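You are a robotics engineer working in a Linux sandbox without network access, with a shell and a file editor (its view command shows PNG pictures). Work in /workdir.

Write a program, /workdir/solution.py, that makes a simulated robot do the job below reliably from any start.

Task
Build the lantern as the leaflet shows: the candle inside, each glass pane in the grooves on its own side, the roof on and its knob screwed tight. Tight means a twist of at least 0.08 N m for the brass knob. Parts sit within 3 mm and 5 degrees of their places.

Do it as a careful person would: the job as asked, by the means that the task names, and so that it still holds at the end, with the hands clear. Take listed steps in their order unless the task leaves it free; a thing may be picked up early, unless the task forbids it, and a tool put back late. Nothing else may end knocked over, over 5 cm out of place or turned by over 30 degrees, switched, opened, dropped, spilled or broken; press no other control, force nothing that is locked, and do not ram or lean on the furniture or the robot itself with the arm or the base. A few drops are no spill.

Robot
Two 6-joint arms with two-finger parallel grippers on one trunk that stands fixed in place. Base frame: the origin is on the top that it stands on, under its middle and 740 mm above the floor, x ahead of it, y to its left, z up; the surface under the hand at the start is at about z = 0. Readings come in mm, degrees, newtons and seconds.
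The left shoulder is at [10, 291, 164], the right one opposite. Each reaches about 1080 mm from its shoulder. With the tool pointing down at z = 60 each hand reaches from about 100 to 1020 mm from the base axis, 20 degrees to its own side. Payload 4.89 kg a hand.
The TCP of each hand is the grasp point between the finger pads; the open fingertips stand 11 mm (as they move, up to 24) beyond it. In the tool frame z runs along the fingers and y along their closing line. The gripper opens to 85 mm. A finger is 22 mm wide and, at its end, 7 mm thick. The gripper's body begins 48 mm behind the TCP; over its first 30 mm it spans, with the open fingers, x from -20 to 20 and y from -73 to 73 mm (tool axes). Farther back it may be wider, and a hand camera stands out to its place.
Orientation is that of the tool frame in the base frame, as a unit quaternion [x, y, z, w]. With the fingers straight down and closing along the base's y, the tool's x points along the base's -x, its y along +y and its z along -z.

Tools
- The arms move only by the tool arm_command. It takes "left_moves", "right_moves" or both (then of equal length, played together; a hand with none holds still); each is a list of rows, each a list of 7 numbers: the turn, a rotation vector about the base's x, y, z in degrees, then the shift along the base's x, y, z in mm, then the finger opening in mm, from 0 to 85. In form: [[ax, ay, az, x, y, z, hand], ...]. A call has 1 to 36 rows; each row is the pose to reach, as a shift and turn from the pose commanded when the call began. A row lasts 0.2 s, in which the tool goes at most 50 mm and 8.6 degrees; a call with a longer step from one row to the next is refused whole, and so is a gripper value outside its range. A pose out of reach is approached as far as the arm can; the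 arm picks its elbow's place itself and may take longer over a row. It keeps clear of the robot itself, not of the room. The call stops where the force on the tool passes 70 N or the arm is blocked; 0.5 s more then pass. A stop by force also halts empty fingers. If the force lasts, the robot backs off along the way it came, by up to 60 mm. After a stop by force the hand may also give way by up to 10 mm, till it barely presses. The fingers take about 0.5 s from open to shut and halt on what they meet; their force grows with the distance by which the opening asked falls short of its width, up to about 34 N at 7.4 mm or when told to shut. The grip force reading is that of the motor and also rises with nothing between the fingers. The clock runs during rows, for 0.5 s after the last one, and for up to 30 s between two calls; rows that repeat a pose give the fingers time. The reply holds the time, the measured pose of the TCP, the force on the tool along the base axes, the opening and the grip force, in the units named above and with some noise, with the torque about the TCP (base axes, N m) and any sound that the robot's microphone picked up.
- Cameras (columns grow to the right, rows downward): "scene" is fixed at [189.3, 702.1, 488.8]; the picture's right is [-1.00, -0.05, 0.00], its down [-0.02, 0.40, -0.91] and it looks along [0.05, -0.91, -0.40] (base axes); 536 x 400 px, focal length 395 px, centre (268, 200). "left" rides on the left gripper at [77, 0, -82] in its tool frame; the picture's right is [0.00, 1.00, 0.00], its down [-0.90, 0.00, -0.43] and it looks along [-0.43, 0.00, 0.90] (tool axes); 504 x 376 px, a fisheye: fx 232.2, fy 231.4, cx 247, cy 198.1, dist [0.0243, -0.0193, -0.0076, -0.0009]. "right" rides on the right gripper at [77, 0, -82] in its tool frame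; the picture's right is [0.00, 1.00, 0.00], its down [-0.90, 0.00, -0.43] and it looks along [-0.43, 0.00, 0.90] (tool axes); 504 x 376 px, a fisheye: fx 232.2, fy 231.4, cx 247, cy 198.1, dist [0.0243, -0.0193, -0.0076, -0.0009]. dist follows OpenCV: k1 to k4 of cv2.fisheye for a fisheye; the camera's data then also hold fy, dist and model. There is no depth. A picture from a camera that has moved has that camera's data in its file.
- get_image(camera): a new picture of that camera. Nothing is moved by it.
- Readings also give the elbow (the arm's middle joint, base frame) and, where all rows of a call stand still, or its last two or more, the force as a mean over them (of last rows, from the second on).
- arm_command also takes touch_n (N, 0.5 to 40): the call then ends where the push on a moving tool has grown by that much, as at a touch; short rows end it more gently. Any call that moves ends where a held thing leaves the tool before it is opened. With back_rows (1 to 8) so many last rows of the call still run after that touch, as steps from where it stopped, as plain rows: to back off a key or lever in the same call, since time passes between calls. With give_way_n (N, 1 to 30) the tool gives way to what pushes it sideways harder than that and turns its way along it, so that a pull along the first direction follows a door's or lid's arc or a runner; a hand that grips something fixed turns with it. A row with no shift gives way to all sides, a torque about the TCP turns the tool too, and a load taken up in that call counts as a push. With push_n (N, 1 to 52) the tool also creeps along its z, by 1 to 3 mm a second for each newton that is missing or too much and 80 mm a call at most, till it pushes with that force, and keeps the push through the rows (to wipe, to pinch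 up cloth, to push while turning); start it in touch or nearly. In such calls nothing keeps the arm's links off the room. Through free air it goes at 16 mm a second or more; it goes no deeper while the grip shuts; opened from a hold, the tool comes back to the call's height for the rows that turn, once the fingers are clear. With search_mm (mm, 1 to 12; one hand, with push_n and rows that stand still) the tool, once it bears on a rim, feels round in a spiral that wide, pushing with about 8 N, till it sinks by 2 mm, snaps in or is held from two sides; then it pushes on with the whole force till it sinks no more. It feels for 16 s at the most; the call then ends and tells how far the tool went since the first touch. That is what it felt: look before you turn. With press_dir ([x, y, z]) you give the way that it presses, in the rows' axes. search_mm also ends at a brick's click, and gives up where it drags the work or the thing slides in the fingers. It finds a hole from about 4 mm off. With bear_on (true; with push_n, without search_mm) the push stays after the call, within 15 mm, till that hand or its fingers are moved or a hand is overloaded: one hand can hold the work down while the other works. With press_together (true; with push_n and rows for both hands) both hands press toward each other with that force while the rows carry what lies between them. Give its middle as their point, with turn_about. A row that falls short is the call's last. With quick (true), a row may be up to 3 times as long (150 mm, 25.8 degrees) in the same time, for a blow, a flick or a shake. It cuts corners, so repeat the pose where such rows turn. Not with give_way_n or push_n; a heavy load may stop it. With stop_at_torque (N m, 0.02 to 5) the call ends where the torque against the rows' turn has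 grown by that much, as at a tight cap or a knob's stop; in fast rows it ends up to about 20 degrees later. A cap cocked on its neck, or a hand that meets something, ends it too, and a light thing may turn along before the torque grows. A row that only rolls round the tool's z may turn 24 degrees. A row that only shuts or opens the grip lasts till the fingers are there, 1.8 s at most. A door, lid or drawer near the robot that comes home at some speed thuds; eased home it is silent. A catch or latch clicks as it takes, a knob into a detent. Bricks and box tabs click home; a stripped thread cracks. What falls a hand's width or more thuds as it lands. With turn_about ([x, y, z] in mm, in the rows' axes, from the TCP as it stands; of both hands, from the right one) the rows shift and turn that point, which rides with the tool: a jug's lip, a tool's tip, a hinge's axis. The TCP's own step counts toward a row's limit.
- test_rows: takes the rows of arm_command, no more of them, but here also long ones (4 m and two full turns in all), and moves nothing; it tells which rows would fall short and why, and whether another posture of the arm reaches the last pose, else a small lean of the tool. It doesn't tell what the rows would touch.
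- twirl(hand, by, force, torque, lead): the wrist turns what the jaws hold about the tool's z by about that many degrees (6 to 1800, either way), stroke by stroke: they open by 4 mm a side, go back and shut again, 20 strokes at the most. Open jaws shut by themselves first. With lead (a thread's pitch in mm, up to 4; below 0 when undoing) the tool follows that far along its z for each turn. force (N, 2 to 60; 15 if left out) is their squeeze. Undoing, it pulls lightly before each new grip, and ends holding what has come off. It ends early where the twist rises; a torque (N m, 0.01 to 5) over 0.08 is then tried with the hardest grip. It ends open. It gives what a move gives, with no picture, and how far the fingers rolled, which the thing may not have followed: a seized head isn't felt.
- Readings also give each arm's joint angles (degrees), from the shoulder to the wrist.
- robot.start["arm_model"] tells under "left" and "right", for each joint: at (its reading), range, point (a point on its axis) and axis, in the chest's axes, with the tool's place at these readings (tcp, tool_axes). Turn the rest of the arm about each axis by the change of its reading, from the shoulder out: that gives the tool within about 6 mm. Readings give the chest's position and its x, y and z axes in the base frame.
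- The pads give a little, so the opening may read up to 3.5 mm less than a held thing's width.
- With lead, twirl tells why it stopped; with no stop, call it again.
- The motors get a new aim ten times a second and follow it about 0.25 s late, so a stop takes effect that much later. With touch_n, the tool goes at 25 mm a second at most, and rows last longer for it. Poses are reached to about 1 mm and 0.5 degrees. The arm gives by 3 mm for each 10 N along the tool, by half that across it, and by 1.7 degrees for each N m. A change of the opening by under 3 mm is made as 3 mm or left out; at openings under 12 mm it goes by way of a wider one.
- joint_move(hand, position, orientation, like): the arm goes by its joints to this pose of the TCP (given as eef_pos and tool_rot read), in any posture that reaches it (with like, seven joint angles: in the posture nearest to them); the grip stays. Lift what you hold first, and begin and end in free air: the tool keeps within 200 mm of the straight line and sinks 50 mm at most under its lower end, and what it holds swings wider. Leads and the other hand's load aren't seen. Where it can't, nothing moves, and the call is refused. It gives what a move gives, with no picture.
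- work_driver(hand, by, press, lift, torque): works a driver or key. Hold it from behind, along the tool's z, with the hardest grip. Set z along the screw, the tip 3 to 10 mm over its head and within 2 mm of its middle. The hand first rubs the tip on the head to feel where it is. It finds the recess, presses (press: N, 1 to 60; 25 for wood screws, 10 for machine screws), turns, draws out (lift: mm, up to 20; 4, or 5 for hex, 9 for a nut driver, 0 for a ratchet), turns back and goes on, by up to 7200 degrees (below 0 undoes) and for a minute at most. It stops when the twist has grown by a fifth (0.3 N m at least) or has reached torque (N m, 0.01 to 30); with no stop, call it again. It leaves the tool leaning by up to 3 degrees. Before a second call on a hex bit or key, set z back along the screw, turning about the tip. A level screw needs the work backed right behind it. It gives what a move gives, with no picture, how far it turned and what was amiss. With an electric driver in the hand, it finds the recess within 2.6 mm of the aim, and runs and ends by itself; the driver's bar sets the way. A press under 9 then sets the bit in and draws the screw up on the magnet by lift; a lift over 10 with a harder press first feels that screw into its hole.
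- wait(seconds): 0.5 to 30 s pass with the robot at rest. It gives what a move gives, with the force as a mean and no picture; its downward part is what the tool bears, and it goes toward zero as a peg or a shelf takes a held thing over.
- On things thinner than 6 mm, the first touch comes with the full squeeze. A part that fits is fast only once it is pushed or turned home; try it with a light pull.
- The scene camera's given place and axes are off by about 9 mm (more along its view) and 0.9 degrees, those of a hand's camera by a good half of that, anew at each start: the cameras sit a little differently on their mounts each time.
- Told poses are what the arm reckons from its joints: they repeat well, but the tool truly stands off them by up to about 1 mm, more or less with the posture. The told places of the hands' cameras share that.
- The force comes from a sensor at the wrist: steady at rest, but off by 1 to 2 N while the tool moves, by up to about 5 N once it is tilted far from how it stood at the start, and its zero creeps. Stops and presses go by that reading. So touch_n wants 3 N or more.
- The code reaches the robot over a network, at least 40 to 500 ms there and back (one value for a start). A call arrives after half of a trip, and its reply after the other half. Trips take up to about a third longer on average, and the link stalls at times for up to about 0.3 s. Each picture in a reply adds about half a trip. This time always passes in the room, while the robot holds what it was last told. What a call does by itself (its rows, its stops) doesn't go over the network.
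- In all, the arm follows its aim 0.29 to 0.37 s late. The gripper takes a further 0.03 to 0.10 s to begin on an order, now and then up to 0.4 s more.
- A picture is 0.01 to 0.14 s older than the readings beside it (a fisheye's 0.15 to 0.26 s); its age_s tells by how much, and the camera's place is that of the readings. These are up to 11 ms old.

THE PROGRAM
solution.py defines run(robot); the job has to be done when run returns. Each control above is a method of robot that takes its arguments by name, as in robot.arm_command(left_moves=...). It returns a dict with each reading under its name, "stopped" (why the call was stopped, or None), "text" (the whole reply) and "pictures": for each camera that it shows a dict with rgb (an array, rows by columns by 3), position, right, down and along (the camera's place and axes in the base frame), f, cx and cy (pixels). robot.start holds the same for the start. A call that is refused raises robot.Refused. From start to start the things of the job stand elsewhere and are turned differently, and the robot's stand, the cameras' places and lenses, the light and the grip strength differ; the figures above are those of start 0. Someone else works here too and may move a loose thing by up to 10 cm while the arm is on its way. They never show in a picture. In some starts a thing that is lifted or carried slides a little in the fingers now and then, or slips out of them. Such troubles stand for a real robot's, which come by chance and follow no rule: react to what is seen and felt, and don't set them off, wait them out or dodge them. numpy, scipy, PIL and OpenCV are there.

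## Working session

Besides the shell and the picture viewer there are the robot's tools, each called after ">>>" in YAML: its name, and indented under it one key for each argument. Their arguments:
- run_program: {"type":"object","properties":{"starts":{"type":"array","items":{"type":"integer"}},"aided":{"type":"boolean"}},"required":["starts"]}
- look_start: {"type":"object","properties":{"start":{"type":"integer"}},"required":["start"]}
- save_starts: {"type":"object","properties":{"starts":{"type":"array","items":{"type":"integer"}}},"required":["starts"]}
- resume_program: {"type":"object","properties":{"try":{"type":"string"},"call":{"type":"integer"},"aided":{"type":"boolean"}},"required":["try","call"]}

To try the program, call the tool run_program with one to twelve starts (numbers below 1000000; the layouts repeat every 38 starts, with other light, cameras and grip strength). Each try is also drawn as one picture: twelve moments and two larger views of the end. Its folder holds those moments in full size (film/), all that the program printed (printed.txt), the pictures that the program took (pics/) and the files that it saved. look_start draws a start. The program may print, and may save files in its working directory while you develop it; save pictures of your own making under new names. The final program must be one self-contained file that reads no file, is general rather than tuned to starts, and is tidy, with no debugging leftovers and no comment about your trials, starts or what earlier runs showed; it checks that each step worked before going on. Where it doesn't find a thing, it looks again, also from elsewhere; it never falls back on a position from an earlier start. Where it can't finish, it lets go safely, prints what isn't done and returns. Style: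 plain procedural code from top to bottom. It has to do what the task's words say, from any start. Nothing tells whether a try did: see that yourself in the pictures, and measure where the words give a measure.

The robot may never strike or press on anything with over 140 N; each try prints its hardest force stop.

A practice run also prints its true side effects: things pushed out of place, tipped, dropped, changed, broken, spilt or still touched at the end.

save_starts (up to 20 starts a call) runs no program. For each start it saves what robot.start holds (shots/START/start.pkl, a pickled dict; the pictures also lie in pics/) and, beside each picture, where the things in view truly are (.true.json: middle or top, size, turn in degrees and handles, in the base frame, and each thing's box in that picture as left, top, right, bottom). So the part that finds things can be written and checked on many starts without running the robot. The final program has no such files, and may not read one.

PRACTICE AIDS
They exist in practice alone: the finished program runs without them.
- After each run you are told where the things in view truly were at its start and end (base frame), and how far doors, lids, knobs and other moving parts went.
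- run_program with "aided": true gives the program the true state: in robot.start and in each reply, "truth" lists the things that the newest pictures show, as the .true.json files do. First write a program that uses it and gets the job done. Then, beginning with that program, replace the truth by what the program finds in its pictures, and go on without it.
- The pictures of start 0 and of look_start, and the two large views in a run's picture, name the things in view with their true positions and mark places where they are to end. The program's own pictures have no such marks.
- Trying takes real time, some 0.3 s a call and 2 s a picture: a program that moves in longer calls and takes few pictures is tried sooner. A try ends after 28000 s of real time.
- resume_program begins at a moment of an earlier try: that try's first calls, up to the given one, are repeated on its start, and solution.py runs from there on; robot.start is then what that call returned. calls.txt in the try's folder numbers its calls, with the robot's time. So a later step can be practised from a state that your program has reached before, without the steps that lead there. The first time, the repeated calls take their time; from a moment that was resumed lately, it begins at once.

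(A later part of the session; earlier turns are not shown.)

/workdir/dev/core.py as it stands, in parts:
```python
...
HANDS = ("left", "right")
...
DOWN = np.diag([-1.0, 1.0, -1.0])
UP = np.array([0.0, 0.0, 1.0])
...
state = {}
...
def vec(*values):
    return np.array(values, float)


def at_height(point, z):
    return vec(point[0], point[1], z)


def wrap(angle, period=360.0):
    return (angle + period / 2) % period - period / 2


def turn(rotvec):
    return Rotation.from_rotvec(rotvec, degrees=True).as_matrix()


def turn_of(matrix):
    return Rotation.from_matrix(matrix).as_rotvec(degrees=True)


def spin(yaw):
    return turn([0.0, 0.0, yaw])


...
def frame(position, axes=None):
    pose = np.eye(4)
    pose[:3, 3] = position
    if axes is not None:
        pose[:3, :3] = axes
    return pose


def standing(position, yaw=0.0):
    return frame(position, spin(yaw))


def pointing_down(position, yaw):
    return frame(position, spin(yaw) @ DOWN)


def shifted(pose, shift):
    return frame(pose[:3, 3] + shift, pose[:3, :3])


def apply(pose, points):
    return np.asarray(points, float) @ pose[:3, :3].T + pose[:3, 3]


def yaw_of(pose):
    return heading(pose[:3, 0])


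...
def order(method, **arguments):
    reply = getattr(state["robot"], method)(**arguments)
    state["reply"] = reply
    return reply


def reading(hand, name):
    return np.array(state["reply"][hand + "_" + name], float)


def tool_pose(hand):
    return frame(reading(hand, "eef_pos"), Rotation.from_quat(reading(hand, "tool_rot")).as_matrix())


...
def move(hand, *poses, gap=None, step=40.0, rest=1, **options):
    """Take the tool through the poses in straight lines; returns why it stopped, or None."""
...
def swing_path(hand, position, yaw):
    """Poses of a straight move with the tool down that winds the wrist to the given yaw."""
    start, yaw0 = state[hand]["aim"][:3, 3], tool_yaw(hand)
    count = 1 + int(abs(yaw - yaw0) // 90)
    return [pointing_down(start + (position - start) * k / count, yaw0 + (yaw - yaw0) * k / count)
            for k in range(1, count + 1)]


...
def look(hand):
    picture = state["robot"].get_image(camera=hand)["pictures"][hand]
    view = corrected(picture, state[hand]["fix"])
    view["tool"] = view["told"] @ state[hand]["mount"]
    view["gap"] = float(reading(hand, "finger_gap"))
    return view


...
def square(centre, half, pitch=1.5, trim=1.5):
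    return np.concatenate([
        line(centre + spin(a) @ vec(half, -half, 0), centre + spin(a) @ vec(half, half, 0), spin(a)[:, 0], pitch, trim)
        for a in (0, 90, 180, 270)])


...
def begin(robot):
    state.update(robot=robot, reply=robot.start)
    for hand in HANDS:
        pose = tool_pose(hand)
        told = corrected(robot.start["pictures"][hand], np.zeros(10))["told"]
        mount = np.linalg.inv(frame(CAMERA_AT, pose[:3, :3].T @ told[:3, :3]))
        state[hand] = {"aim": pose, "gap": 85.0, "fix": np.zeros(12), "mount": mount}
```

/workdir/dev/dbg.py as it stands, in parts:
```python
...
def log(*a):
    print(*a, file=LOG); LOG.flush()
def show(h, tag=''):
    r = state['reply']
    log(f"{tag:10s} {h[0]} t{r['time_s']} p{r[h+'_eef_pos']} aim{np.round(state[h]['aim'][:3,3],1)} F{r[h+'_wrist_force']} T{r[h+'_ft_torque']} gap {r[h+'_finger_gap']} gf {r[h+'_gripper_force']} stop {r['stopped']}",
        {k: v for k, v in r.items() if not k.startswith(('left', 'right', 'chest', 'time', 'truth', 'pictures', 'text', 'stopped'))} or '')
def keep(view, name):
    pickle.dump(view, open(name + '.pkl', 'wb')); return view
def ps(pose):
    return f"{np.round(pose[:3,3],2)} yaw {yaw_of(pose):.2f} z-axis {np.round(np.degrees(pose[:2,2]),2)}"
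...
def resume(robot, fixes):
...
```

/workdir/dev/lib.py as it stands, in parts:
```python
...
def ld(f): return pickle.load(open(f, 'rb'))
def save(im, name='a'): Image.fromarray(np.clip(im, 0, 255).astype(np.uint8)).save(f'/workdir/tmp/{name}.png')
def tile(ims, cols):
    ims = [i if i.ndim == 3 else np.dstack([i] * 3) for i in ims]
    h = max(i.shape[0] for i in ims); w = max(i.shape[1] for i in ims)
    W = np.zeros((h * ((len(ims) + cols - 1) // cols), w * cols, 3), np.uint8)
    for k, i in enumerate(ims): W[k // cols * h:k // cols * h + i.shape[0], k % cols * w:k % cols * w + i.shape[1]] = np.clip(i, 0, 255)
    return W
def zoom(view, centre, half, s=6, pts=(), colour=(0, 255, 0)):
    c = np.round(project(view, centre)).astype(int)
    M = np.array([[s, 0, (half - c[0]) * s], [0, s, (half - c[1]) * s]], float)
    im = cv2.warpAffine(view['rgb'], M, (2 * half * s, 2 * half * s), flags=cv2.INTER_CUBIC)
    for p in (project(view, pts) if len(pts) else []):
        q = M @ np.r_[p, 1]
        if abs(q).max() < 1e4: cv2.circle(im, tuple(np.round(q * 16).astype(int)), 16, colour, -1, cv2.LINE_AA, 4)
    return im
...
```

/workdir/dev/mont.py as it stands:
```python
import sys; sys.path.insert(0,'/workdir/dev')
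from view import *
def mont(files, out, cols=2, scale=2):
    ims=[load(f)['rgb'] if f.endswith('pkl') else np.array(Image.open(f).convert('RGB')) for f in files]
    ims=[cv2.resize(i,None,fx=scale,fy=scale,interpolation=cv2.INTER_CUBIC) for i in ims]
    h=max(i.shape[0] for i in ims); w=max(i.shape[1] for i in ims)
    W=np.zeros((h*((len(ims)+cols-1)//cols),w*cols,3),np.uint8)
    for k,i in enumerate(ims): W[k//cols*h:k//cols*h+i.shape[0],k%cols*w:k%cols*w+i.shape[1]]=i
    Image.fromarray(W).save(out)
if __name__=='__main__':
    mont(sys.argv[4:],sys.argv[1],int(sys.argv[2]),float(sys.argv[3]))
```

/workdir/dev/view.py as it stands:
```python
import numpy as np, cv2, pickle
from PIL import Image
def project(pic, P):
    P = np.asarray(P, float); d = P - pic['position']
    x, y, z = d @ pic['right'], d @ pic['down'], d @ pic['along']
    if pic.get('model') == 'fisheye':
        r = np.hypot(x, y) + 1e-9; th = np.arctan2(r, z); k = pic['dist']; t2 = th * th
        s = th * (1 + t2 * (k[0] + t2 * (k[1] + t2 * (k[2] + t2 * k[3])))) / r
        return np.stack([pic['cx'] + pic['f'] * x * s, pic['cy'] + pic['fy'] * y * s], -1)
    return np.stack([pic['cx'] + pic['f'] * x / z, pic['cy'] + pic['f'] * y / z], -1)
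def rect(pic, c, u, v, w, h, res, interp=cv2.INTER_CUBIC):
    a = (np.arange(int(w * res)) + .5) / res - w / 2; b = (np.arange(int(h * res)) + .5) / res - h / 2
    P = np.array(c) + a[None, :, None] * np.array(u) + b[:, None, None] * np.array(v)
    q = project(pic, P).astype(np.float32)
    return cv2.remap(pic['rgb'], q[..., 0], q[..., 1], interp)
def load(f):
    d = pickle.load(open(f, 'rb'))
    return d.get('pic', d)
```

```bash
cd /workdir
cat > dev/e3.py <<'E'
FIX = {'left': [2.024, -3.53, 2.961, -0.038, 0.199, 0.015, 0.194, 0.454, 0.123, -0.141, 0.006, 0.029], 'right': [0.685, 0.267, 2.881, -0.113, 0.418, -0.248, 0.069, 0.213, -0.396, -0.219, 0.007, -0.031]}
def run(robot):
    resume(robot, FIX)
    move('left', pointing_down(vec(280, 120, 380), 0), pointing_down(vec(190, 170, 640), 0))
    h = 'right'
    base = standing(vec(262, 1.6, 0), -10.8)
    panes = [((189, 260.5), 70), ((386, 303), 85), ((226, 368.5), 70), ((378, 189), 85)]
    move(h, pointing_down(vec(330, -100, 330), 0))
    for i, (c, gy) in enumerate(panes):
        move(h, *swing_path(h, at_height(c, 260), gy), gap=24)
        move(h, pointing_down(at_height(c, 108), gy), rest=2)
        move(h, gap=0, rest=2); show(h, 'grip')
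        move(h, pointing_down(at_height(c, 130), gy), step=4, rest=0)
        move(h, pointing_down(at_height(c, 260), gy), rest=2); keep(look(h), f'pane{i}_held')
        side = yaw_of(base) + 90 * i
        s = spin(side) @ vec(45, 0, 0) + base[:3, 3]
        ty = wrap(side + 90, 180)
        move(h, *swing_path(h, at_height(s, 260), ty))
        move(h, pointing_down(at_height(s, 241), ty), rest=3); keep(look(h), f'pane{i}_over')
        move(h, pointing_down(at_height(s, 116), ty), step=5, touch_n=4, rest=0); show(h, 'down'); keep(look(h), f'pane{i}_down')
        if reading(h, 'eef_pos')[2] > 130: return
        move(h, gap=20, rest=0)
        move(h, pointing_down(at_height(s, 260), ty), rest=2); keep(look(h), f'pane{i}_done')
    yy = yaw_of(base)
    move(h, *swing_path(h, at_height(base[:3, 3], 200) + spin(yy) @ vec(77, 0, 0), yy), gap=50, rest=2); keep(look(h), 'panes_done')
    c = vec(232, -245, 0); gy = 3
    move(h, *swing_path(h, at_height(c, 200), gy))
    move(h, pointing_down(at_height(c, 58), gy), rest=2); keep(look(h), 'roof_at')
    move(h, gap=0, rest=2); show(h, 'grip'); keep(look(h), 'roof_grip')
    move(h, pointing_down(at_height(c, 230), gy), rest=3); show(h, 'lift'); keep(look(h), 'roof_held')
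    # view of the underside from the other hand
    move(h, pointing_down(vec(330, -150, 560), gy))
    move('left', pointing_down(vec(300, 200, 520), 0))
    move('left', frame(vec(330, 100, 430), turn([-100, 0, 0]) @ spin(90) @ DOWN), rest=2); show('left'); keep(look('left'), 'roof_under'); log(ps(tool_pose(h)))
    move('left', pointing_down(vec(300, 200, 520), 0), pointing_down(vec(190, 170, 640), 0))
    move(h, pointing_down(vec(300, -100, 300), gy))
    s = base[:3, 3]
    move(h, *swing_path(h, at_height(s, 230), yy), rest=2); keep(look(h), 'roof_high')
    move(h, pointing_down(at_height(s, 198), yy), rest=3); show(h, 'over'); keep(look(h), 'roof_over')
    for z in (194, 192, 190, 188, 186, 184, 182, 180, 178, 176):
        move(h, pointing_down(at_height(s, z), yy), step=2, rest=3); show(h, f'z{z}')
        if reading(h, 'wrist_force')[2] > 9: break
    keep(look(h), 'roof_down')
E
cat dev/core.py dev/dbg.py dev/e3.py > solution.py
```

```text
(no output)
```

>>> resume_program:
  try: "runs/008_start10"
  call: 139

```text
start 10: the program ran to its end; ended at 281 s after 30 calls; force stops 0; side effects: lantern yellow is still touched; picture: runs/012_start10/film.png
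truly, at the start (base frame, mm): lantern base middle [262.0, 1.0, 15.0], turned -101.0 degrees; grooved post middle [350.0, -159.0, 71.0], turned 110.0 degrees; grooved post middle [367.0, -204.0, 71.0], turned -160.0 degrees; grooved post middle [383.0, -249.0, 71.0], turned 110.0 degrees; grooved post middle [400.0, -294.0, 71.0], turned -160.0 degrees; battery candle middle [380.0, 26.0, 17.0], turned 0.0 degrees; glass pane middle [188.0, 261.0, 60.0], turned -110.0 degrees; glass pane middle [386.0, 303.0, 60.0], turned -95.0 degrees; glass pane middle [227.0, 368.0, 60.0], turned -110.0 degrees; glass pane middle [378.0, 189.0, 60.0], turned -95.0 degrees; copper roof middle [232.0, -245.0, 32.0], turned 93.0 degrees; brass knob middle [403.0, -45.0, 13.0], turned 6.0 degrees; lantern leaflet middle [578.0, 129.0, 133.0], turned -94.0 degrees; post holder middle [375.0, -227.0, 11.0], turned -70.0 degrees; pane holder middle [382.0, 246.0, 10.0], turned -95.0 degrees; pane holder middle [206.0, 315.0, 10.0], turned -110.0 degrees
truly, at the end (base frame, mm): lantern base middle [262.0, 2.0, 15.0], turned -101.0 degrees; grooved post middle [315.0, 38.0, 69.0], turned 169.0 degrees; grooved post middle [226.0, 54.0, 69.0], turned -101.0 degrees; grooved post middle [297.0, -51.0, 69.0], turned 79.0 degrees; grooved post middle [209.0, -34.0, 69.0], turned -11.0 degrees; battery candle middle [262.0, 2.0, 39.0], turned -1.0 degrees; glass pane middle [306.0, -6.0, 76.0], turned -101.0 degrees; glass pane middle [271.0, 45.0, 188.0], turned 169.0 degrees; glass pane middle [228.0, 368.0, 60.0], turned -109.0 degrees; glass pane middle [378.0, 189.0, 60.0], turned -95.0 degrees; copper roof middle [232.0, -245.0, 32.0], turned 93.0 degrees; brass knob middle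 [403.0, -45.0, 13.0], turned 6.0 degrees; pane holder middle [382.0, 246.0, 10.0], turned -95.0 degrees; lantern leaflet middle [578.0, 129.0, 133.0], turned -94.0 degrees; pane holder middle [208.0, 314.0, 10.0], turned -109.0 degrees; post holder middle [374.0, -227.0, 11.0], turned -70.0 degrees
```

```bash
cd /workdir && cut -c1-200 runs/012_start10/log.txt; python3 - <<'E'
import sys; sys.path.insert(0,'dev')
from lib import *
ims=[]
for f in ('runs/012_start10/pane1_over.pkl','runs/012_start10/pane1_down.pkl','runs/009_start10/pane1_over.pkl','runs/009_start10/pane1_in.pkl'):
    v=ld(f); print(v['tool'][:3,3])
    base = standing(vec(262, 1.6, 0), -10.8)
    c=apply(base,vec(-45,45,134))
    P=np.r_[apply(base,square(vec(-45,45,134),8,3)[:,0]), apply(v['tool'],[(41,y,z) for y in (-1.5,1.5) for z in (102,90,70)])]
    ims.append(zoom(v,c,30,12,P))
save(tile(ims,2))
E
```

```text
grip       r t248.6 p[189.3, 260.5, 108.4] aim[189.  260.5 108. ] F[-0.7, 0.1, 0.5] T[0.06, 0.17, 0.04] gap 2.9 gf 22.5 stop None 
down       r t262.2 p[306.9, -6.5, 124.2] aim[306.9  -6.5 124.2] F[0.8, 0.0, 1.2] T[-0.04, 0.17, 0.0] gap 2.9 gf 22.7 stop stopped in row 25 (right hand): the force on the tool changed by as much as w
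grip       r t271.3 p[385.8, 302.5, 107.8] aim[386. 303. 108.] F[0.4, -0.3, 0.9] T[0.02, -0.01, 0.0] gap 2.9 gf 21.8 stop None 
down       r t281.2 p[270.2, 45.5, 235.1] aim[270.2  45.5 235.1] F[0.3, -0.3, -0.6] T[0.04, 0.03, -0.01] gap 2.9 gf 22.1 stop stopped in row 3 (right hand): the force on the tool changed by as much as
[269.21  45.3  240.54]
[269.75  45.28 234.99]
[269.15  45.69 240.56]
[269.15  45.79 227.46]
```

View /workdir/tmp/a.png

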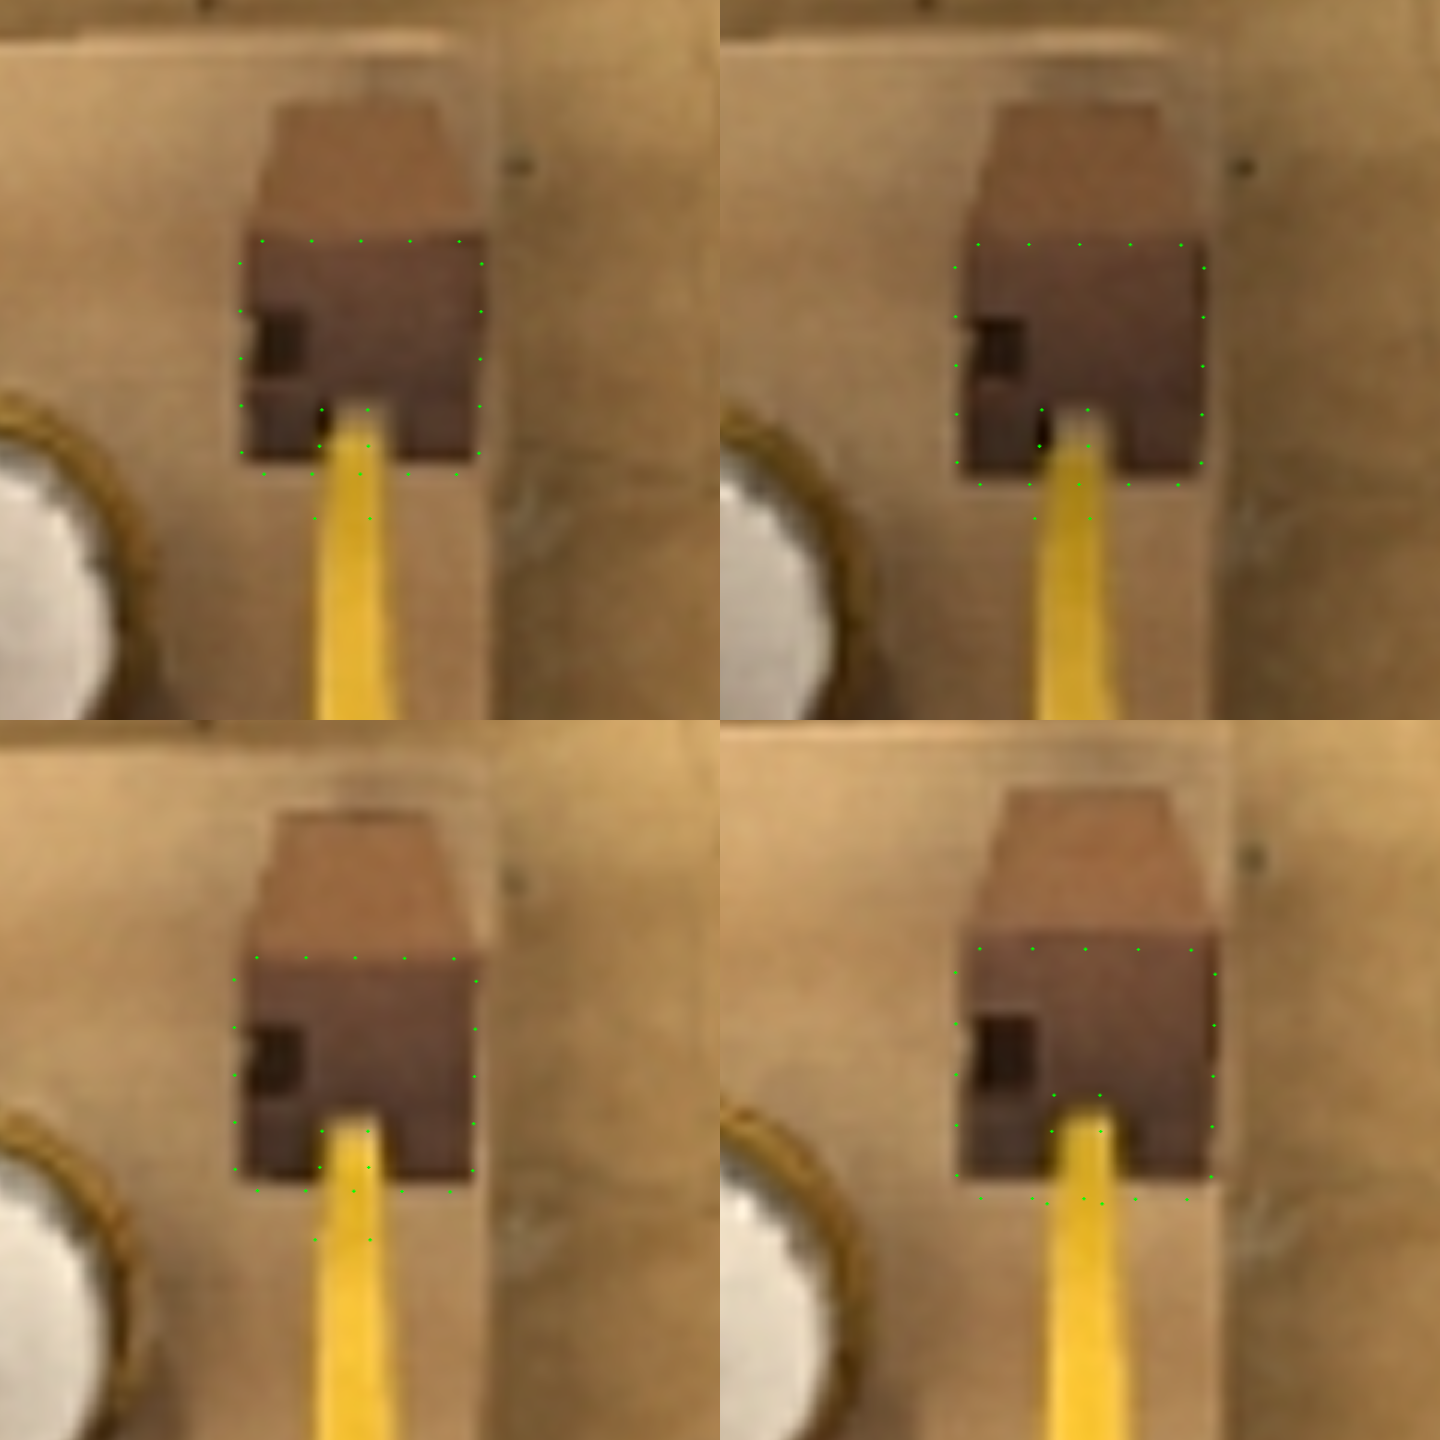

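```bash
cd /workdir
cat > dev/e6.py <<'E'
def run(robot):
    begin(robot)
    for h in HANDS: move(h, shifted(state[h]['aim'], UP * max(0, 330 - state[h]['aim'][2, 3])))
    move('left', pointing_down(vec(330, 250, 400), 0), pointing_down(vec(190, 170, 640), 0))
    h = 'right'; rng = np.random.default_rng(0)
    def err(t):
        p = tool_pose(h); return np.r_[(p[:3, 3] - t[:3, 3]), turn_of(p[:3, :3] @ t[:3, :3].T)]
    res = {k: [] for k in 'ABCD'}
    for n in range(12):
        t0 = pointing_down(vec(rng.uniform(180, 380), rng.uniform(-120, 150), 245), rng.uniform(-60, 60))
        for mode in 'ABCD':
            move(h, shifted(t0, vec(*rng.normal(0, 15, 2), 25)))
            move(h, t0, rest=2)
            t = shifted(t0, vec(*rng.normal(0, 1, 2), 0)); aim = t; E = []
            for it in range(4):
                if mode == 'A': move(h, aim, rest=2)
                if mode == 'B': move(h, shifted(aim, vec(3, 3, 4)), shifted(aim, vec(3, 3, 4.01)), aim, rest=2)
                if mode == 'C': move(h, shifted(aim, vec(3, 3, 6)), shifted(aim, vec(3, 3, 6.01)), shifted(aim, vec(0, 0, 3)), shifted(aim, vec(0, 0, 2)), shifted(aim, vec(0, 0, 1)), aim, rest=0)
                if mode == 'D': move(h, aim, rest=12)
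                e = err(t); E.append(e); aim = shifted(aim, -e[:3] * [1, 1, 0])
            aim = shifted(aim, e[:3] * [1, 1, 0])
            move(h, shifted(aim, -4 * UP), step=1, rest=0, touch_n=4); E.append(err(shifted(t, -4 * UP)))
            res[mode].append(E)
    for k, v in res.items():
        v = np.array(v); log(k, 'xy rms', np.sqrt((v[:, :, :2] ** 2).sum(2).mean(0)), 'max', np.hypot(v[..., 0], v[..., 1]).max(0), 'z', v[:, :, 2].std(0), 'rot', np.abs(v[:, -1, 3:]).max(0))
    pickle.dump(res, open('res.pkl', 'wb'))
E
cat dev/core.py dev/dbg.py dev/e6.py > solution.py
```

```text
(no output)
```

>>> run_program:
  starts: [10,13]
  aided: true

```text
start 10: the program ran to its end; ended at 598 s after 339 calls; force stops 0; side effects: none; picture: runs/013_start10/film.png
truly, at the start (base frame, mm): lantern base middle [262.0, 1.0, 15.0], turned -101.0 degrees; grooved post middle [350.0, -159.0, 71.0], turned 110.0 degrees; grooved post middle [367.0, -204.0, 71.0], turned -160.0 degrees; grooved post middle [383.0, -249.0, 71.0], turned 110.0 degrees; grooved post middle [400.0, -294.0, 71.0], turned -160.0 degrees; battery candle middle [380.0, 26.0, 17.0], turned 0.0 degrees; glass pane middle [188.0, 261.0, 60.0], turned -110.0 degrees; glass pane middle [386.0, 303.0, 60.0], turned -95.0 degrees; glass pane middle [227.0, 368.0, 60.0], turned -110.0 degrees; glass pane middle [378.0, 189.0, 60.0], turned -95.0 degrees; copper roof middle [232.0, -245.0, 32.0], turned 93.0 degrees; brass knob middle [403.0, -45.0, 13.0], turned 6.0 degrees; lantern leaflet middle [578.0, 129.0, 133.0], turned -94.0 degrees; post holder middle [375.0, -227.0, 11.0], turned -70.0 degrees; pane holder middle [382.0, 246.0, 10.0], turned -95.0 degrees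; pane holder middle [206.0, 315.0, 10.0], turned -110.0 degrees
truly, at the end (base frame, mm): lantern base middle [262.0, 1.0, 15.0], turned -101.0 degrees; grooved post middle [350.0, -159.0, 71.0], turned 110.0 degrees; grooved post middle [367.0, -204.0, 71.0], turned -160.0 degrees; grooved post middle [383.0, -249.0, 71.0], turned 110.0 degrees; grooved post middle [400.0, -294.0, 71.0], turned -160.0 degrees; battery candle middle [380.0, 26.0, 17.0], turned 0.0 degrees; glass pane middle [188.0, 261.0, 60.0], turned -110.0 degrees; glass pane middle [386.0, 303.0, 60.0], turned -95.0 degrees; glass pane middle [227.0, 368.0, 60.0], turned -110.0 degrees; glass pane middle [378.0, 189.0, 60.0], turned -95.0 degrees; copper roof middle [232.0, -245.0, 32.0], turned 93.0 degrees; brass knob middle [403.0, -45.0, 13.0], turned 6.0 degrees; post holder middle [375.0, -227.0, 11.0], turned -70.0 degrees; pane holder middle [382.0, 246.0, 10.0], turned -95.0 degrees; pane holder middle [206.0, 315.0, 10.0], turned -110.0 degrees; lantern leaflet middle [578.0, 129.0, 133.0], turned -94.0 degrees

start 13: the program ran to its end; ended at 636 s after 339 calls; force stops 0; side effects: none; picture: runs/013_start13/film.png
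truly, at the start (base frame, mm): lantern base middle [314.0, 53.0, 15.0], turned 130.0 degrees; grooved post middle [382.0, -115.0, 71.0], turned 84.0 degrees; grooved post middle [377.0, -163.0, 71.0], turned 174.0 degrees; grooved post middle [373.0, -211.0, 71.0], turned 84.0 degrees; grooved post middle [368.0, -259.0, 71.0], turned 174.0 degrees; battery candle middle [534.0, -289.0, 17.0], turned -136.0 degrees; glass pane middle [108.0, 170.0, 60.0], turned -105.0 degrees; glass pane middle [409.0, 351.0, 60.0], turned -91.0 degrees; glass pane middle [137.0, 280.0, 60.0], turned -105.0 degrees; glass pane middle [409.0, 237.0, 60.0], turned -91.0 degrees; copper roof middle [248.0, -214.0, 32.0], turned 84.0 degrees; brass knob middle [107.0, 27.0, 13.0], turned -156.0 degrees; pane holder middle [409.0, 294.0, 10.0], turned -91.0 degrees; pane holder middle [121.0, 225.0, 10.0], turned -105.0 degrees; lantern leaflet middle [608.0, 54.0, 133.0], turned -92.0 degrees; post holder middle [375.0, -187.0, 11.0], turned -96.0 degrees
truly, at the end (base frame, mm): lantern base middle [314.0, 53.0, 15.0], turned 130.0 degrees; grooved post middle [382.0, -115.0, 71.0], turned 84.0 degrees; grooved post middle [377.0, -163.0, 71.0], turned 174.0 degrees; grooved post middle [373.0, -211.0, 71.0], turned 84.0 degrees; grooved post middle [368.0, -259.0, 71.0], turned 174.0 degrees; battery candle middle [534.0, -289.0, 17.0], turned -136.0 degrees; glass pane middle [108.0, 170.0, 60.0], turned -105.0 degrees; glass pane middle [409.0, 351.0, 60.0], turned -91.0 degrees; glass pane middle [137.0, 280.0, 60.0], turned -105.0 degrees; glass pane middle [409.0, 237.0, 60.0], turned -91.0 degrees; copper roof middle [248.0, -214.0, 32.0], turned 84.0 degrees; brass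 knob middle [107.0, 27.0, 13.0], turned -156.0 degrees; post holder middle [375.0, -187.0, 11.0], turned -96.0 degrees; pane holder middle [121.0, 225.0, 10.0], turned -105.0 degrees; lantern leaflet middle [608.0, 54.0, 133.0], turned -92.0 degrees; pane holder middle [409.0, 294.0, 10.0], turned -91.0 degrees
```

```bash
cd /workdir && cat runs/013_start1*/log.txt; python3 - <<'E'
import pickle,numpy as np
np.set_printoptions(suppress=True, linewidth=200, precision=1)
r=pickle.load(open('runs/013_start10/res.pkl','rb'))
for k in 'AC':
    print(k); print(np.array(r[k])[:6,:,:2].reshape(6,-1))
E
```

```text
A xy rms [1.14 0.65 0.57 0.65 0.66] max [1.59 0.99 1.14 1.01 1.11] z [0.3  0.27 0.25 0.29 0.3 ] rot [0.32 0.21 0.32]
B xy rms [1.13 0.5  0.62 0.62 0.62] max [1.73 0.81 1.07 1.01 0.96] z [0.18 0.27 0.3  0.29 0.32] rot [0.25 0.21 0.32]
C xy rms [1.12 0.6  0.54 0.52 0.46] max [1.76 0.83 0.96 0.92 0.91] z [0.27 0.22 0.18 0.21 0.22] rot [0.21 0.21 0.32]
D xy rms [0.92 0.49 0.53 0.67 0.62] max [1.55 0.82 1.1  1.23 1.07] z [0.16 0.21 0.22 0.24 0.33] rot [0.26 0.21 0.32]
A xy rms [0.82 0.53 0.66 0.57 0.51] max [1.29 0.85 1.02 0.8  0.87] z [0.28 0.19 0.18 0.22 0.26] rot [0.25 0.21 0.25]
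B xy rms [0.7  0.32 0.41 0.51 0.47] max [1.26 0.75 0.85 0.83 0.74] z [0.26 0.19 0.32 0.24 0.23] rot [0.25 0.21 0.25]
C xy rms [0.77 0.43 0.46 0.24 0.24] max [1.09 0.63 0.83 0.39 0.38] z [0.24 0.29 0.3  0.26 0.22] rot [0.25 0.21 0.25]
D xy rms [0.87 0.52 0.55 0.64 0.67] max [1.24 0.92 0.99 0.99 1.11] z [0.26 0.29 0.25 0.23 0.19] rot [0.25 0.21 0.25]
A
[[ 0.1 -0.2  0.4  0.8  0.2 -0.2 -0.9 -0.3 -0.7 -0.1]
 [ 0.4  0.1  0.4  0.1 -0.6  0.2  0.7  0.2  0.5 -0. ]
 [ 0.6  0.6 -0.3 -0.5 -0.3 -0.5  0.9  0.4  0.7  0.4]
 [ 1.  -0.3  0.1 -0.2  0.1 -0.2  0.1 -0.2 -0.1  0.1]
 [ 0.4  0.8  0.1 -0.2  0.1 -0.2  0.1 -0.2  0.3 -0. ]
 [ 0.7  0.1  0.7  0.1 -0.3  0.1 -0.3  0.1 -0.2  0.1]]
C
[[ 0.  -0.3  0.1  0.7  0.6 -0.3 -0.1 -0.1 -0.2 -0.1]
 [ 0.7  0.6 -0.5 -0.5  0.3  0.2  0.  -0.2  0.1 -0.3]
 [ 1.1  0.3 -0.3  0.2  0.2 -0.3 -0.5  0.1 -0.5 -0.2]
 [ 0.7  0.  -0.   0.3 -0.  -0.3  0.1 -0.3 -0.2 -0.3]
 [ 0.7  0.4  0.5  0.2  0.2 -0.  -0.7 -0.1 -0.4 -0.2]
 [ 1.4  0.4 -0.6  0.3  0.5 -0.3 -0.9 -0.3 -0.8 -0.5]]
```

```bash
cd /workdir
python3 - <<'E'
s=open('dev/e3.py').read()
s=s.replace("def run(robot):","""def settle(h, target, point, tol=0.3):
    for k in range(10):
        e = (apply(tool_pose(h), point) - apply(target, point)) * [1, 1, 0]
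        if np.linalg.norm(e) < tol: break
        move(h, shifted(state[h]['aim'], -0.6 * e), rest=1)
    log('settled', k, e)
def run(robot):""")
s=s.replace("""        move(h, pointing_down(at_height(s, 116), ty), step=5, touch_n=4, rest=0); show(h, 'down'); keep(look(h), f'pane{i}_down')
        if reading(h, 'eef_pos')[2] > 130: return
""","""        for dx, dy in ((0, 0), (0, -0.7), (0, 0.7), (0.8, 0), (-0.8, 0), (0.8, 0.7), (-0.8, 0.7), (0.8, -0.7), (-0.8, -0.7), (1.6, 0), (-1.6, 0)):
            tgt = pointing_down(at_height(s, 239) + spin(ty) @ vec(dx, dy, 0), ty)
            move(h, tgt); settle(h, tgt, vec(0, 0, 102))
            r = move(h, shifted(state[h]['aim'], -9 * UP), step=1, touch_n=3, rest=0); show(h, f'peck{dx},{dy}')
            if not r: break
        else: return
        move(h, shifted(state[h]['aim'], -112 * UP), step=5, touch_n=4, rest=0); show(h, 'down'); keep(look(h), f'pane{i}_down')
        if reading(h, 'eef_pos')[2] > 130: return
""")
open('dev/e3.py','w').write(s)
E
cat dev/core.py dev/dbg.py dev/e3.py > solution.py
```

```text
(no output)
```

>>> resume_program:
  try: "runs/008_start10"
  call: 139

```text
start 10: the program ran to its end; ended at 418 s after 121 calls; force stops 0; side effects: lantern roof is still touched; picture: runs/014_start10/film.png
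truly, at the start (base frame, mm): lantern base middle [262.0, 1.0, 15.0], turned -101.0 degrees; grooved post middle [350.0, -159.0, 71.0], turned 110.0 degrees; grooved post middle [367.0, -204.0, 71.0], turned -160.0 degrees; grooved post middle [383.0, -249.0, 71.0], turned 110.0 degrees; grooved post middle [400.0, -294.0, 71.0], turned -160.0 degrees; battery candle middle [380.0, 26.0, 17.0], turned 0.0 degrees; glass pane middle [188.0, 261.0, 60.0], turned -110.0 degrees; glass pane middle [386.0, 303.0, 60.0], turned -95.0 degrees; glass pane middle [227.0, 368.0, 60.0], turned -110.0 degrees; glass pane middle [378.0, 189.0, 60.0], turned -95.0 degrees; copper roof middle [232.0, -245.0, 32.0], turned 93.0 degrees; brass knob middle [403.0, -45.0, 13.0], turned 6.0 degrees; lantern leaflet middle [578.0, 129.0, 133.0], turned -94.0 degrees; post holder middle [375.0, -227.0, 11.0], turned -70.0 degrees; pane holder middle [382.0, 246.0, 10.0], turned -95.0 degrees; pane holder middle [206.0, 315.0, 10.0], turned -110.0 degrees
truly, at the end (base frame, mm): lantern base middle [262.0, 2.0, 15.0], turned -101.0 degrees; grooved post middle [226.0, 55.0, 69.0], turned -101.0 degrees; grooved post middle [298.0, -51.0, 69.0], turned 79.0 degrees; grooved post middle [209.0, -34.0, 69.0], turned -11.0 degrees; glass pane middle [218.0, 10.0, 76.0], turned -101.0 degrees; glass pane middle [254.0, -42.0, 76.0], turned 169.0 degrees; copper roof middle [262.0, 2.0, 157.0], turned 79.0 degrees; post holder middle [374.0, -227.0, 11.0], turned -70.0 degrees; pane holder middle [382.0, 246.0, 10.0], turned -95.0 degrees; lantern leaflet middle [578.0, 129.0, 133.0], turned -94.0 degrees; pane holder middle [207.0, 315.0, 10.0], turned -110.0 degrees
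```

```bash
cd /workdir && cut -c1-150 runs/014_start10/log.txt; R=runs/014_start10; python3 dev/mont.py tmp/a.png 3 1.3 $R/panes_done.pkl $R/roof_at.pkl $R/roof_under.pkl $R/roof_high.pkl $R/roof_over.pkl $R/roof_down.pkl; tail -2 $R/calls.txt
```

```text
grip       r t248.6 p[189.3, 260.5, 108.4] aim[189.  260.5 108. ] F[-0.7, 0.1, 0.5] T[0.06, 0.17, 0.04] gap 2.9 gf 22.5 stop None 
settled 9 [-0.71 -0.52  0.  ]
peck0,0    r t271.1 p[306.8, -7.0, 230.4] aim[306.1  -7.2 230. ] F[0.6, 0.0, -0.7] T[0.01, 0.08, 0.0] gap 2.9 gf 22.0 stop None 
down       r t276.5 p[307.1, -6.9, 124.2] aim[307.1  -6.9 124.2] F[0.1, 0.0, 0.6] T[0.01, 0.05, 0.0] gap 2.9 gf 21.8 stop stopped in row 23 (right han
grip       r t285.5 p[385.5, 302.9, 108.2] aim[386. 303. 108.] F[0.8, -0.5, 0.4] T[0.04, 0.01, 0.02] gap 2.9 gf 21.4 stop None 
settled 9 [0.36 0.42 0.  ]
peck0,0    r t308.8 p[270.0, 45.8, 230.5] aim[270.8  46.  230. ] F[0.7, -0.1, -0.5] T[0.02, 0.09, 0.0] gap 2.9 gf 22.3 stop None 
down       r t314.2 p[269.9, 46.0, 124.0] aim[269.9  46.  124. ] F[0.6, 0.0, 1.3] T[0.01, 0.06, 0.01] gap 2.9 gf 22.3 stop stopped in row 23 (right ha
grip       r t323.8 p[226.7, 368.2, 107.8] aim[226.  368.5 108. ] F[1.3, -0.4, 0.6] T[0.04, -0.01, 0.07] gap 3.2 gf 22.0 stop None 
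settled 3 [-0.28 -0.02 -0.  ]
peck0,0    r t338.8 p[217.1, 10.4, 229.9] aim[216.7  10.6 230. ] F[0.7, -0.5, -0.3] T[0.07, 0.1, 0.0] gap 2.9 gf 22.3 stop None 
down       r t344.2 p[217.1, 10.7, 123.9] aim[217.1  10.7 123.9] F[0.4, -0.5, 1.2] T[0.1, 0.03, 0.0] gap 2.9 gf 22.5 stop stopped in row 23 (right han
grip       r t353.0 p[377.8, 188.4, 107.6] aim[378. 189. 108.] F[-0.3, -0.3, 0.1] T[0.06, 0.12, -0.01] gap 2.9 gf 21.8 stop None 
settled 0 [ 0.09 -0.11  0.  ]
peck0,0    r t365.4 p[253.4, -42.9, 230.2] aim[253.6 -42.6 230. ] F[0.2, -0.5, -0.2] T[0.07, 0.03, 0.01] gap 2.9 gf 22.6 stop None 
down       r t370.7 p[253.1, -42.8, 123.7] aim[253.1 -42.8 123.7] F[0.1, -0.7, 1.3] T[0.0, 0.14, -0.02] gap 2.9 gf 22.1 stop stopped in row 23 (right 
grip       r t381.5 p[232.5, -245.1, 58.2] aim[ 232. -245.   58.] F[0.8, -0.2, 0.2] T[0.1, 0.11, -0.02] gap 28.1 gf 26.6 stop None 
lift       r t383.9 p[232.5, -245.4, 230.1] aim[ 232. -245.  230.] F[0.2, -0.3, -2.6] T[0.05, 0.02, -0.01] gap 28.1 gf 26.1 stop None 
           l t392.9 p[329.8, 100.2, 429.9] aim[330. 100. 430.] F[1.3, 1.4, -3.9] T[-0.62, 0.01, -0.12] gap 85.3 gf 0.0 stop None 
[ 329.9 -149.9  559.7] yaw -177.14 z-axis [-0.11 -0.23]
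over       r t403.9 p[262.2, 1.3, 198.3] aim[262.    1.6 198. ] F[0.5, -0.6, -1.4] T[0.09, 0.06, 0.01] gap 28.1 gf 26.5 stop None 
z194       r t405.7 p[262.4, 1.3, 193.7] aim[262.    1.6 194. ] F[0.7, -0.5, -1.3] T[0.07, 0.09, 0.01] gap 28.1 gf 26.9 stop None 
z192       r t407.1 p[262.3, 1.2, 192.1] aim[262.    1.6 192. ] F[0.8, -0.6, -1.3] T[0.1, 0.1, 0.0] gap 28.1 gf 26.3 stop None 
z190       r t408.6 p[262.3, 1.2, 190.0] aim[262.    1.6 190. ] F[0.5, -0.6, -1.7] T[0.1, 0.05, 0.01] gap 28.1 gf 26.7 stop None 
z188       r t410.1 p[262.5, 1.2, 187.9] aim[262.    1.6 188. ] F[0.4, -0.5, -1.4] T[0.07, 0.05, 0.0] gap 28.1 gf 26.9 stop None 
z186       r t411.6 p[262.6, 1.3, 185.8] aim[262.    1.6 186. ] F[0.2, -0.4, -1.4] T[0.07, 0.01, 0.0] gap 28.1 gf 26.8 stop None 
z184       r t413.1 p[262.5, 1.4, 183.9] aim[262.    1.6 184. ] F[0.5, 0.0, -1.0] T[0.01, 0.06, 0.0] gap 28.1 gf 26.6 stop None 
z182       r t414.6 p[262.5, 1.4, 183.4] aim[262.    1.6 182. ] F[0.3, -0.1, 1.8] T[0.01, 0.08, -0.01] gap 28.1 gf 26.6 stop None 
z180       r t416.1 p[262.9, 1.5, 183.2] aim[262.    1.6 180. ] F[-0.3, -0.7, 8.3] T[-0.04, 0.12, 0.0] gap 28.1 gf 27.0 stop None 
z178       r t417.6 p[263.1, 1.9, 183.2] aim[262.    1.6 178. ] F[-0.5, -1.3, 13.3] T[-0.02, 0.14, 0.0] gap 28.1 gf 26.6 stop None 
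259 417.6 s arm_command
260 417.7 s get_image
```

View /workdir/tmp/a.png

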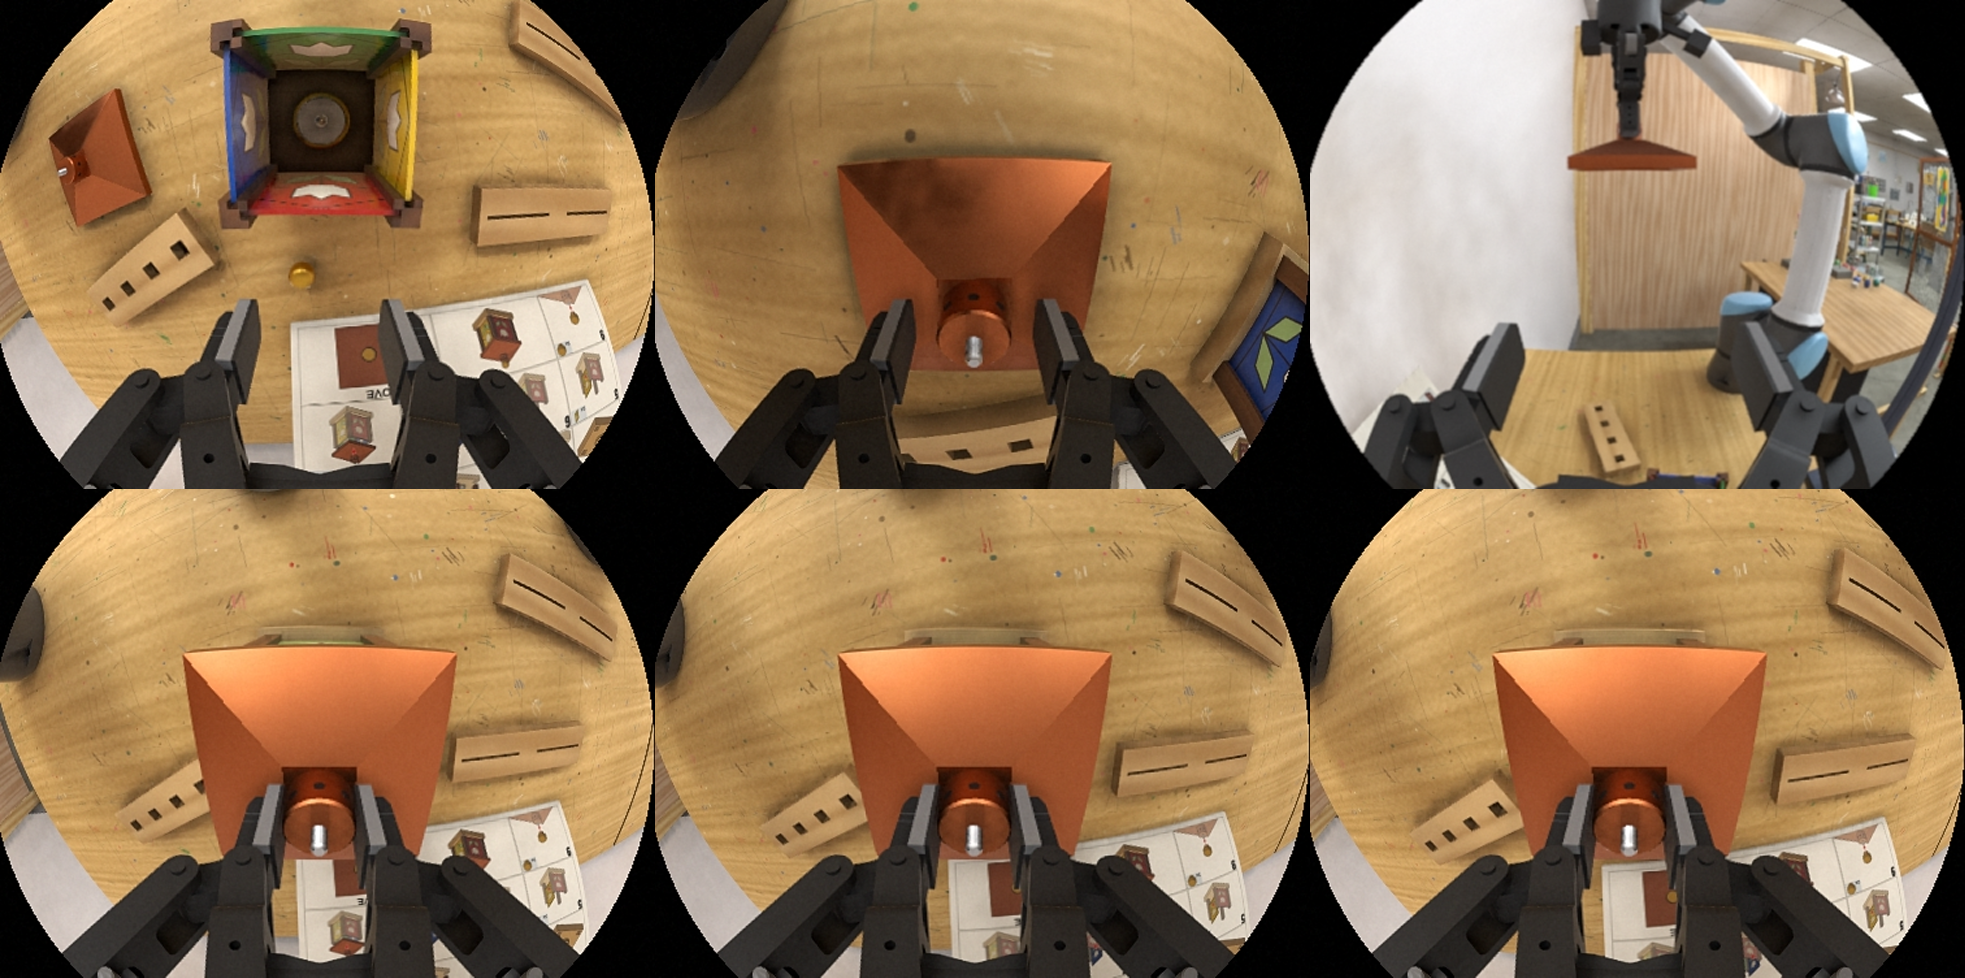

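```bash
cd /workdir
cat > dev/e7.py <<'E'
FIX = {'left': [2.024, -3.53, 2.961, -0.038, 0.199, 0.015, 0.194, 0.454, 0.123, -0.141, 0.006, 0.029], 'right': [0.685, 0.267, 2.881, -0.113, 0.418, -0.248, 0.069, 0.213, -0.396, -0.219, 0.007, -0.031]}
def run(robot):
    resume(robot, FIX)
    h = 'right'; base = standing(vec(262, 1.6, 0), -10.8); yy = yaw_of(base); s = base[:3, 3]
    state[h]['aim'] = pointing_down(vec(262, 1.6, 178), yy); state[h]['gap'] = 0
    move(h, pointing_down(at_height(s, 183.5), yy))
    move(h, gap=45, rest=0)
    move(h, pointing_down(at_height(s, 230), yy), rest=2); v = keep(look(h), 'roof_done'); log({k: x for k, x in v['picture'].items() if k != 'rgb'}, reading(h, 'tool_rot').tolist())
    move(h, pointing_down(at_height(s, 240) + spin(yy) @ vec(77, 0, 0), yy), rest=2); keep(look(h), 'roof_top')
    t = state[h]['aim']
    for axis in (0, 1):
        out = []
        for d in list(np.arange(0.15, 3.01, 0.15)) + list(np.arange(2.85, -0.01, -0.15)):
            move(h, shifted(t, np.eye(3)[axis] * d), rest=0); out.append(np.r_[d, reading(h, 'eef_pos') - t[:3, 3]])
        log(np.array(out).T)
    c = vec(403, -45, 0)
    move(h, *swing_path(h, at_height(c, 240), -90)); gy = -90
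    move(h, pointing_down(at_height(c, 110), gy), rest=2); keep(look(h), 'knob_a')
    move(h, pointing_down(at_height(c, 60), gy), rest=2); keep(look(h), 'knob_b')
    move(h, pointing_down(at_height(c, 32), gy), rest=2); keep(look(h), 'knob_at')
    move(h, gap=0, rest=2); show(h, 'grip')
    move(h, pointing_down(at_height(c, 250), gy), rest=2); show(h, 'lift'); keep(look(h), 'knob_held')
    move(h, *swing_path(h, at_height(s, 250), yy), rest=2); keep(look(h), 'knob_high')
    move(h, pointing_down(at_height(s, 226), yy), rest=2); keep(look(h), 'knob_over'); show(h, 'over')
    for z in range(222, 206, -2):
        move(h, pointing_down(at_height(s, z), yy), step=2, rest=3); show(h, f'z{z}')
        if reading(h, 'wrist_force')[2] > 4: break
    keep(look(h), 'knob_down')
    for k in range(4):
        r = order('twirl', hand=h, by=360, force=15, torque=0.12, lead=1.0); show(h, 'twirl'); log(r['text'][:500])
        keep(look(h), f'twirl{k}')
E
cat dev/core.py dev/dbg.py dev/e7.py > solution.py
```

```text
(no output)
```

>>> resume_program:
  try: "runs/014_start10"
  call: 260

```text
start 10: the program ran to its end; ended at 632 s after 117 calls; force stops 0; side effects: none; picture: runs/015_start10/film.png
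truly, at the start (base frame, mm): lantern base middle [262.0, 1.0, 15.0], turned -101.0 degrees; grooved post middle [350.0, -159.0, 71.0], turned 110.0 degrees; grooved post middle [367.0, -204.0, 71.0], turned -160.0 degrees; grooved post middle [383.0, -249.0, 71.0], turned 110.0 degrees; grooved post middle [400.0, -294.0, 71.0], turned -160.0 degrees; battery candle middle [380.0, 26.0, 17.0], turned 0.0 degrees; glass pane middle [188.0, 261.0, 60.0], turned -110.0 degrees; glass pane middle [386.0, 303.0, 60.0], turned -95.0 degrees; glass pane middle [227.0, 368.0, 60.0], turned -110.0 degrees; glass pane middle [378.0, 189.0, 60.0], turned -95.0 degrees; copper roof middle [232.0, -245.0, 32.0], turned 93.0 degrees; brass knob middle [403.0, -45.0, 13.0], turned 6.0 degrees; lantern leaflet middle [578.0, 129.0, 133.0], turned -94.0 degrees; post holder middle [375.0, -227.0, 11.0], turned -70.0 degrees; pane holder middle [382.0, 246.0, 10.0], turned -95.0 degrees; pane holder middle [206.0, 315.0, 10.0], turned -110.0 degrees
truly, at the end (base frame, mm): lantern base middle [262.0, 2.0, 15.0], turned -101.0 degrees; grooved post middle [227.0, 55.0, 69.0], turned -102.0 degrees; grooved post middle [209.0, -34.0, 69.0], turned -12.0 degrees; glass pane middle [218.0, 11.0, 76.0], turned -101.0 degrees; copper roof middle [262.0, 2.0, 157.0], turned 78.0 degrees; brass knob middle [262.0, 2.0, 193.0], turned 91.0 degrees; post holder middle [374.0, -227.0, 11.0], turned -70.0 degrees; pane holder middle [382.0, 246.0, 10.0], turned -95.0 degrees; lantern leaflet middle [578.0, 129.0, 133.0], turned -94.0 degrees; pane holder middle [207.0, 315.0, 10.0], turned -110.0 degrees
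```

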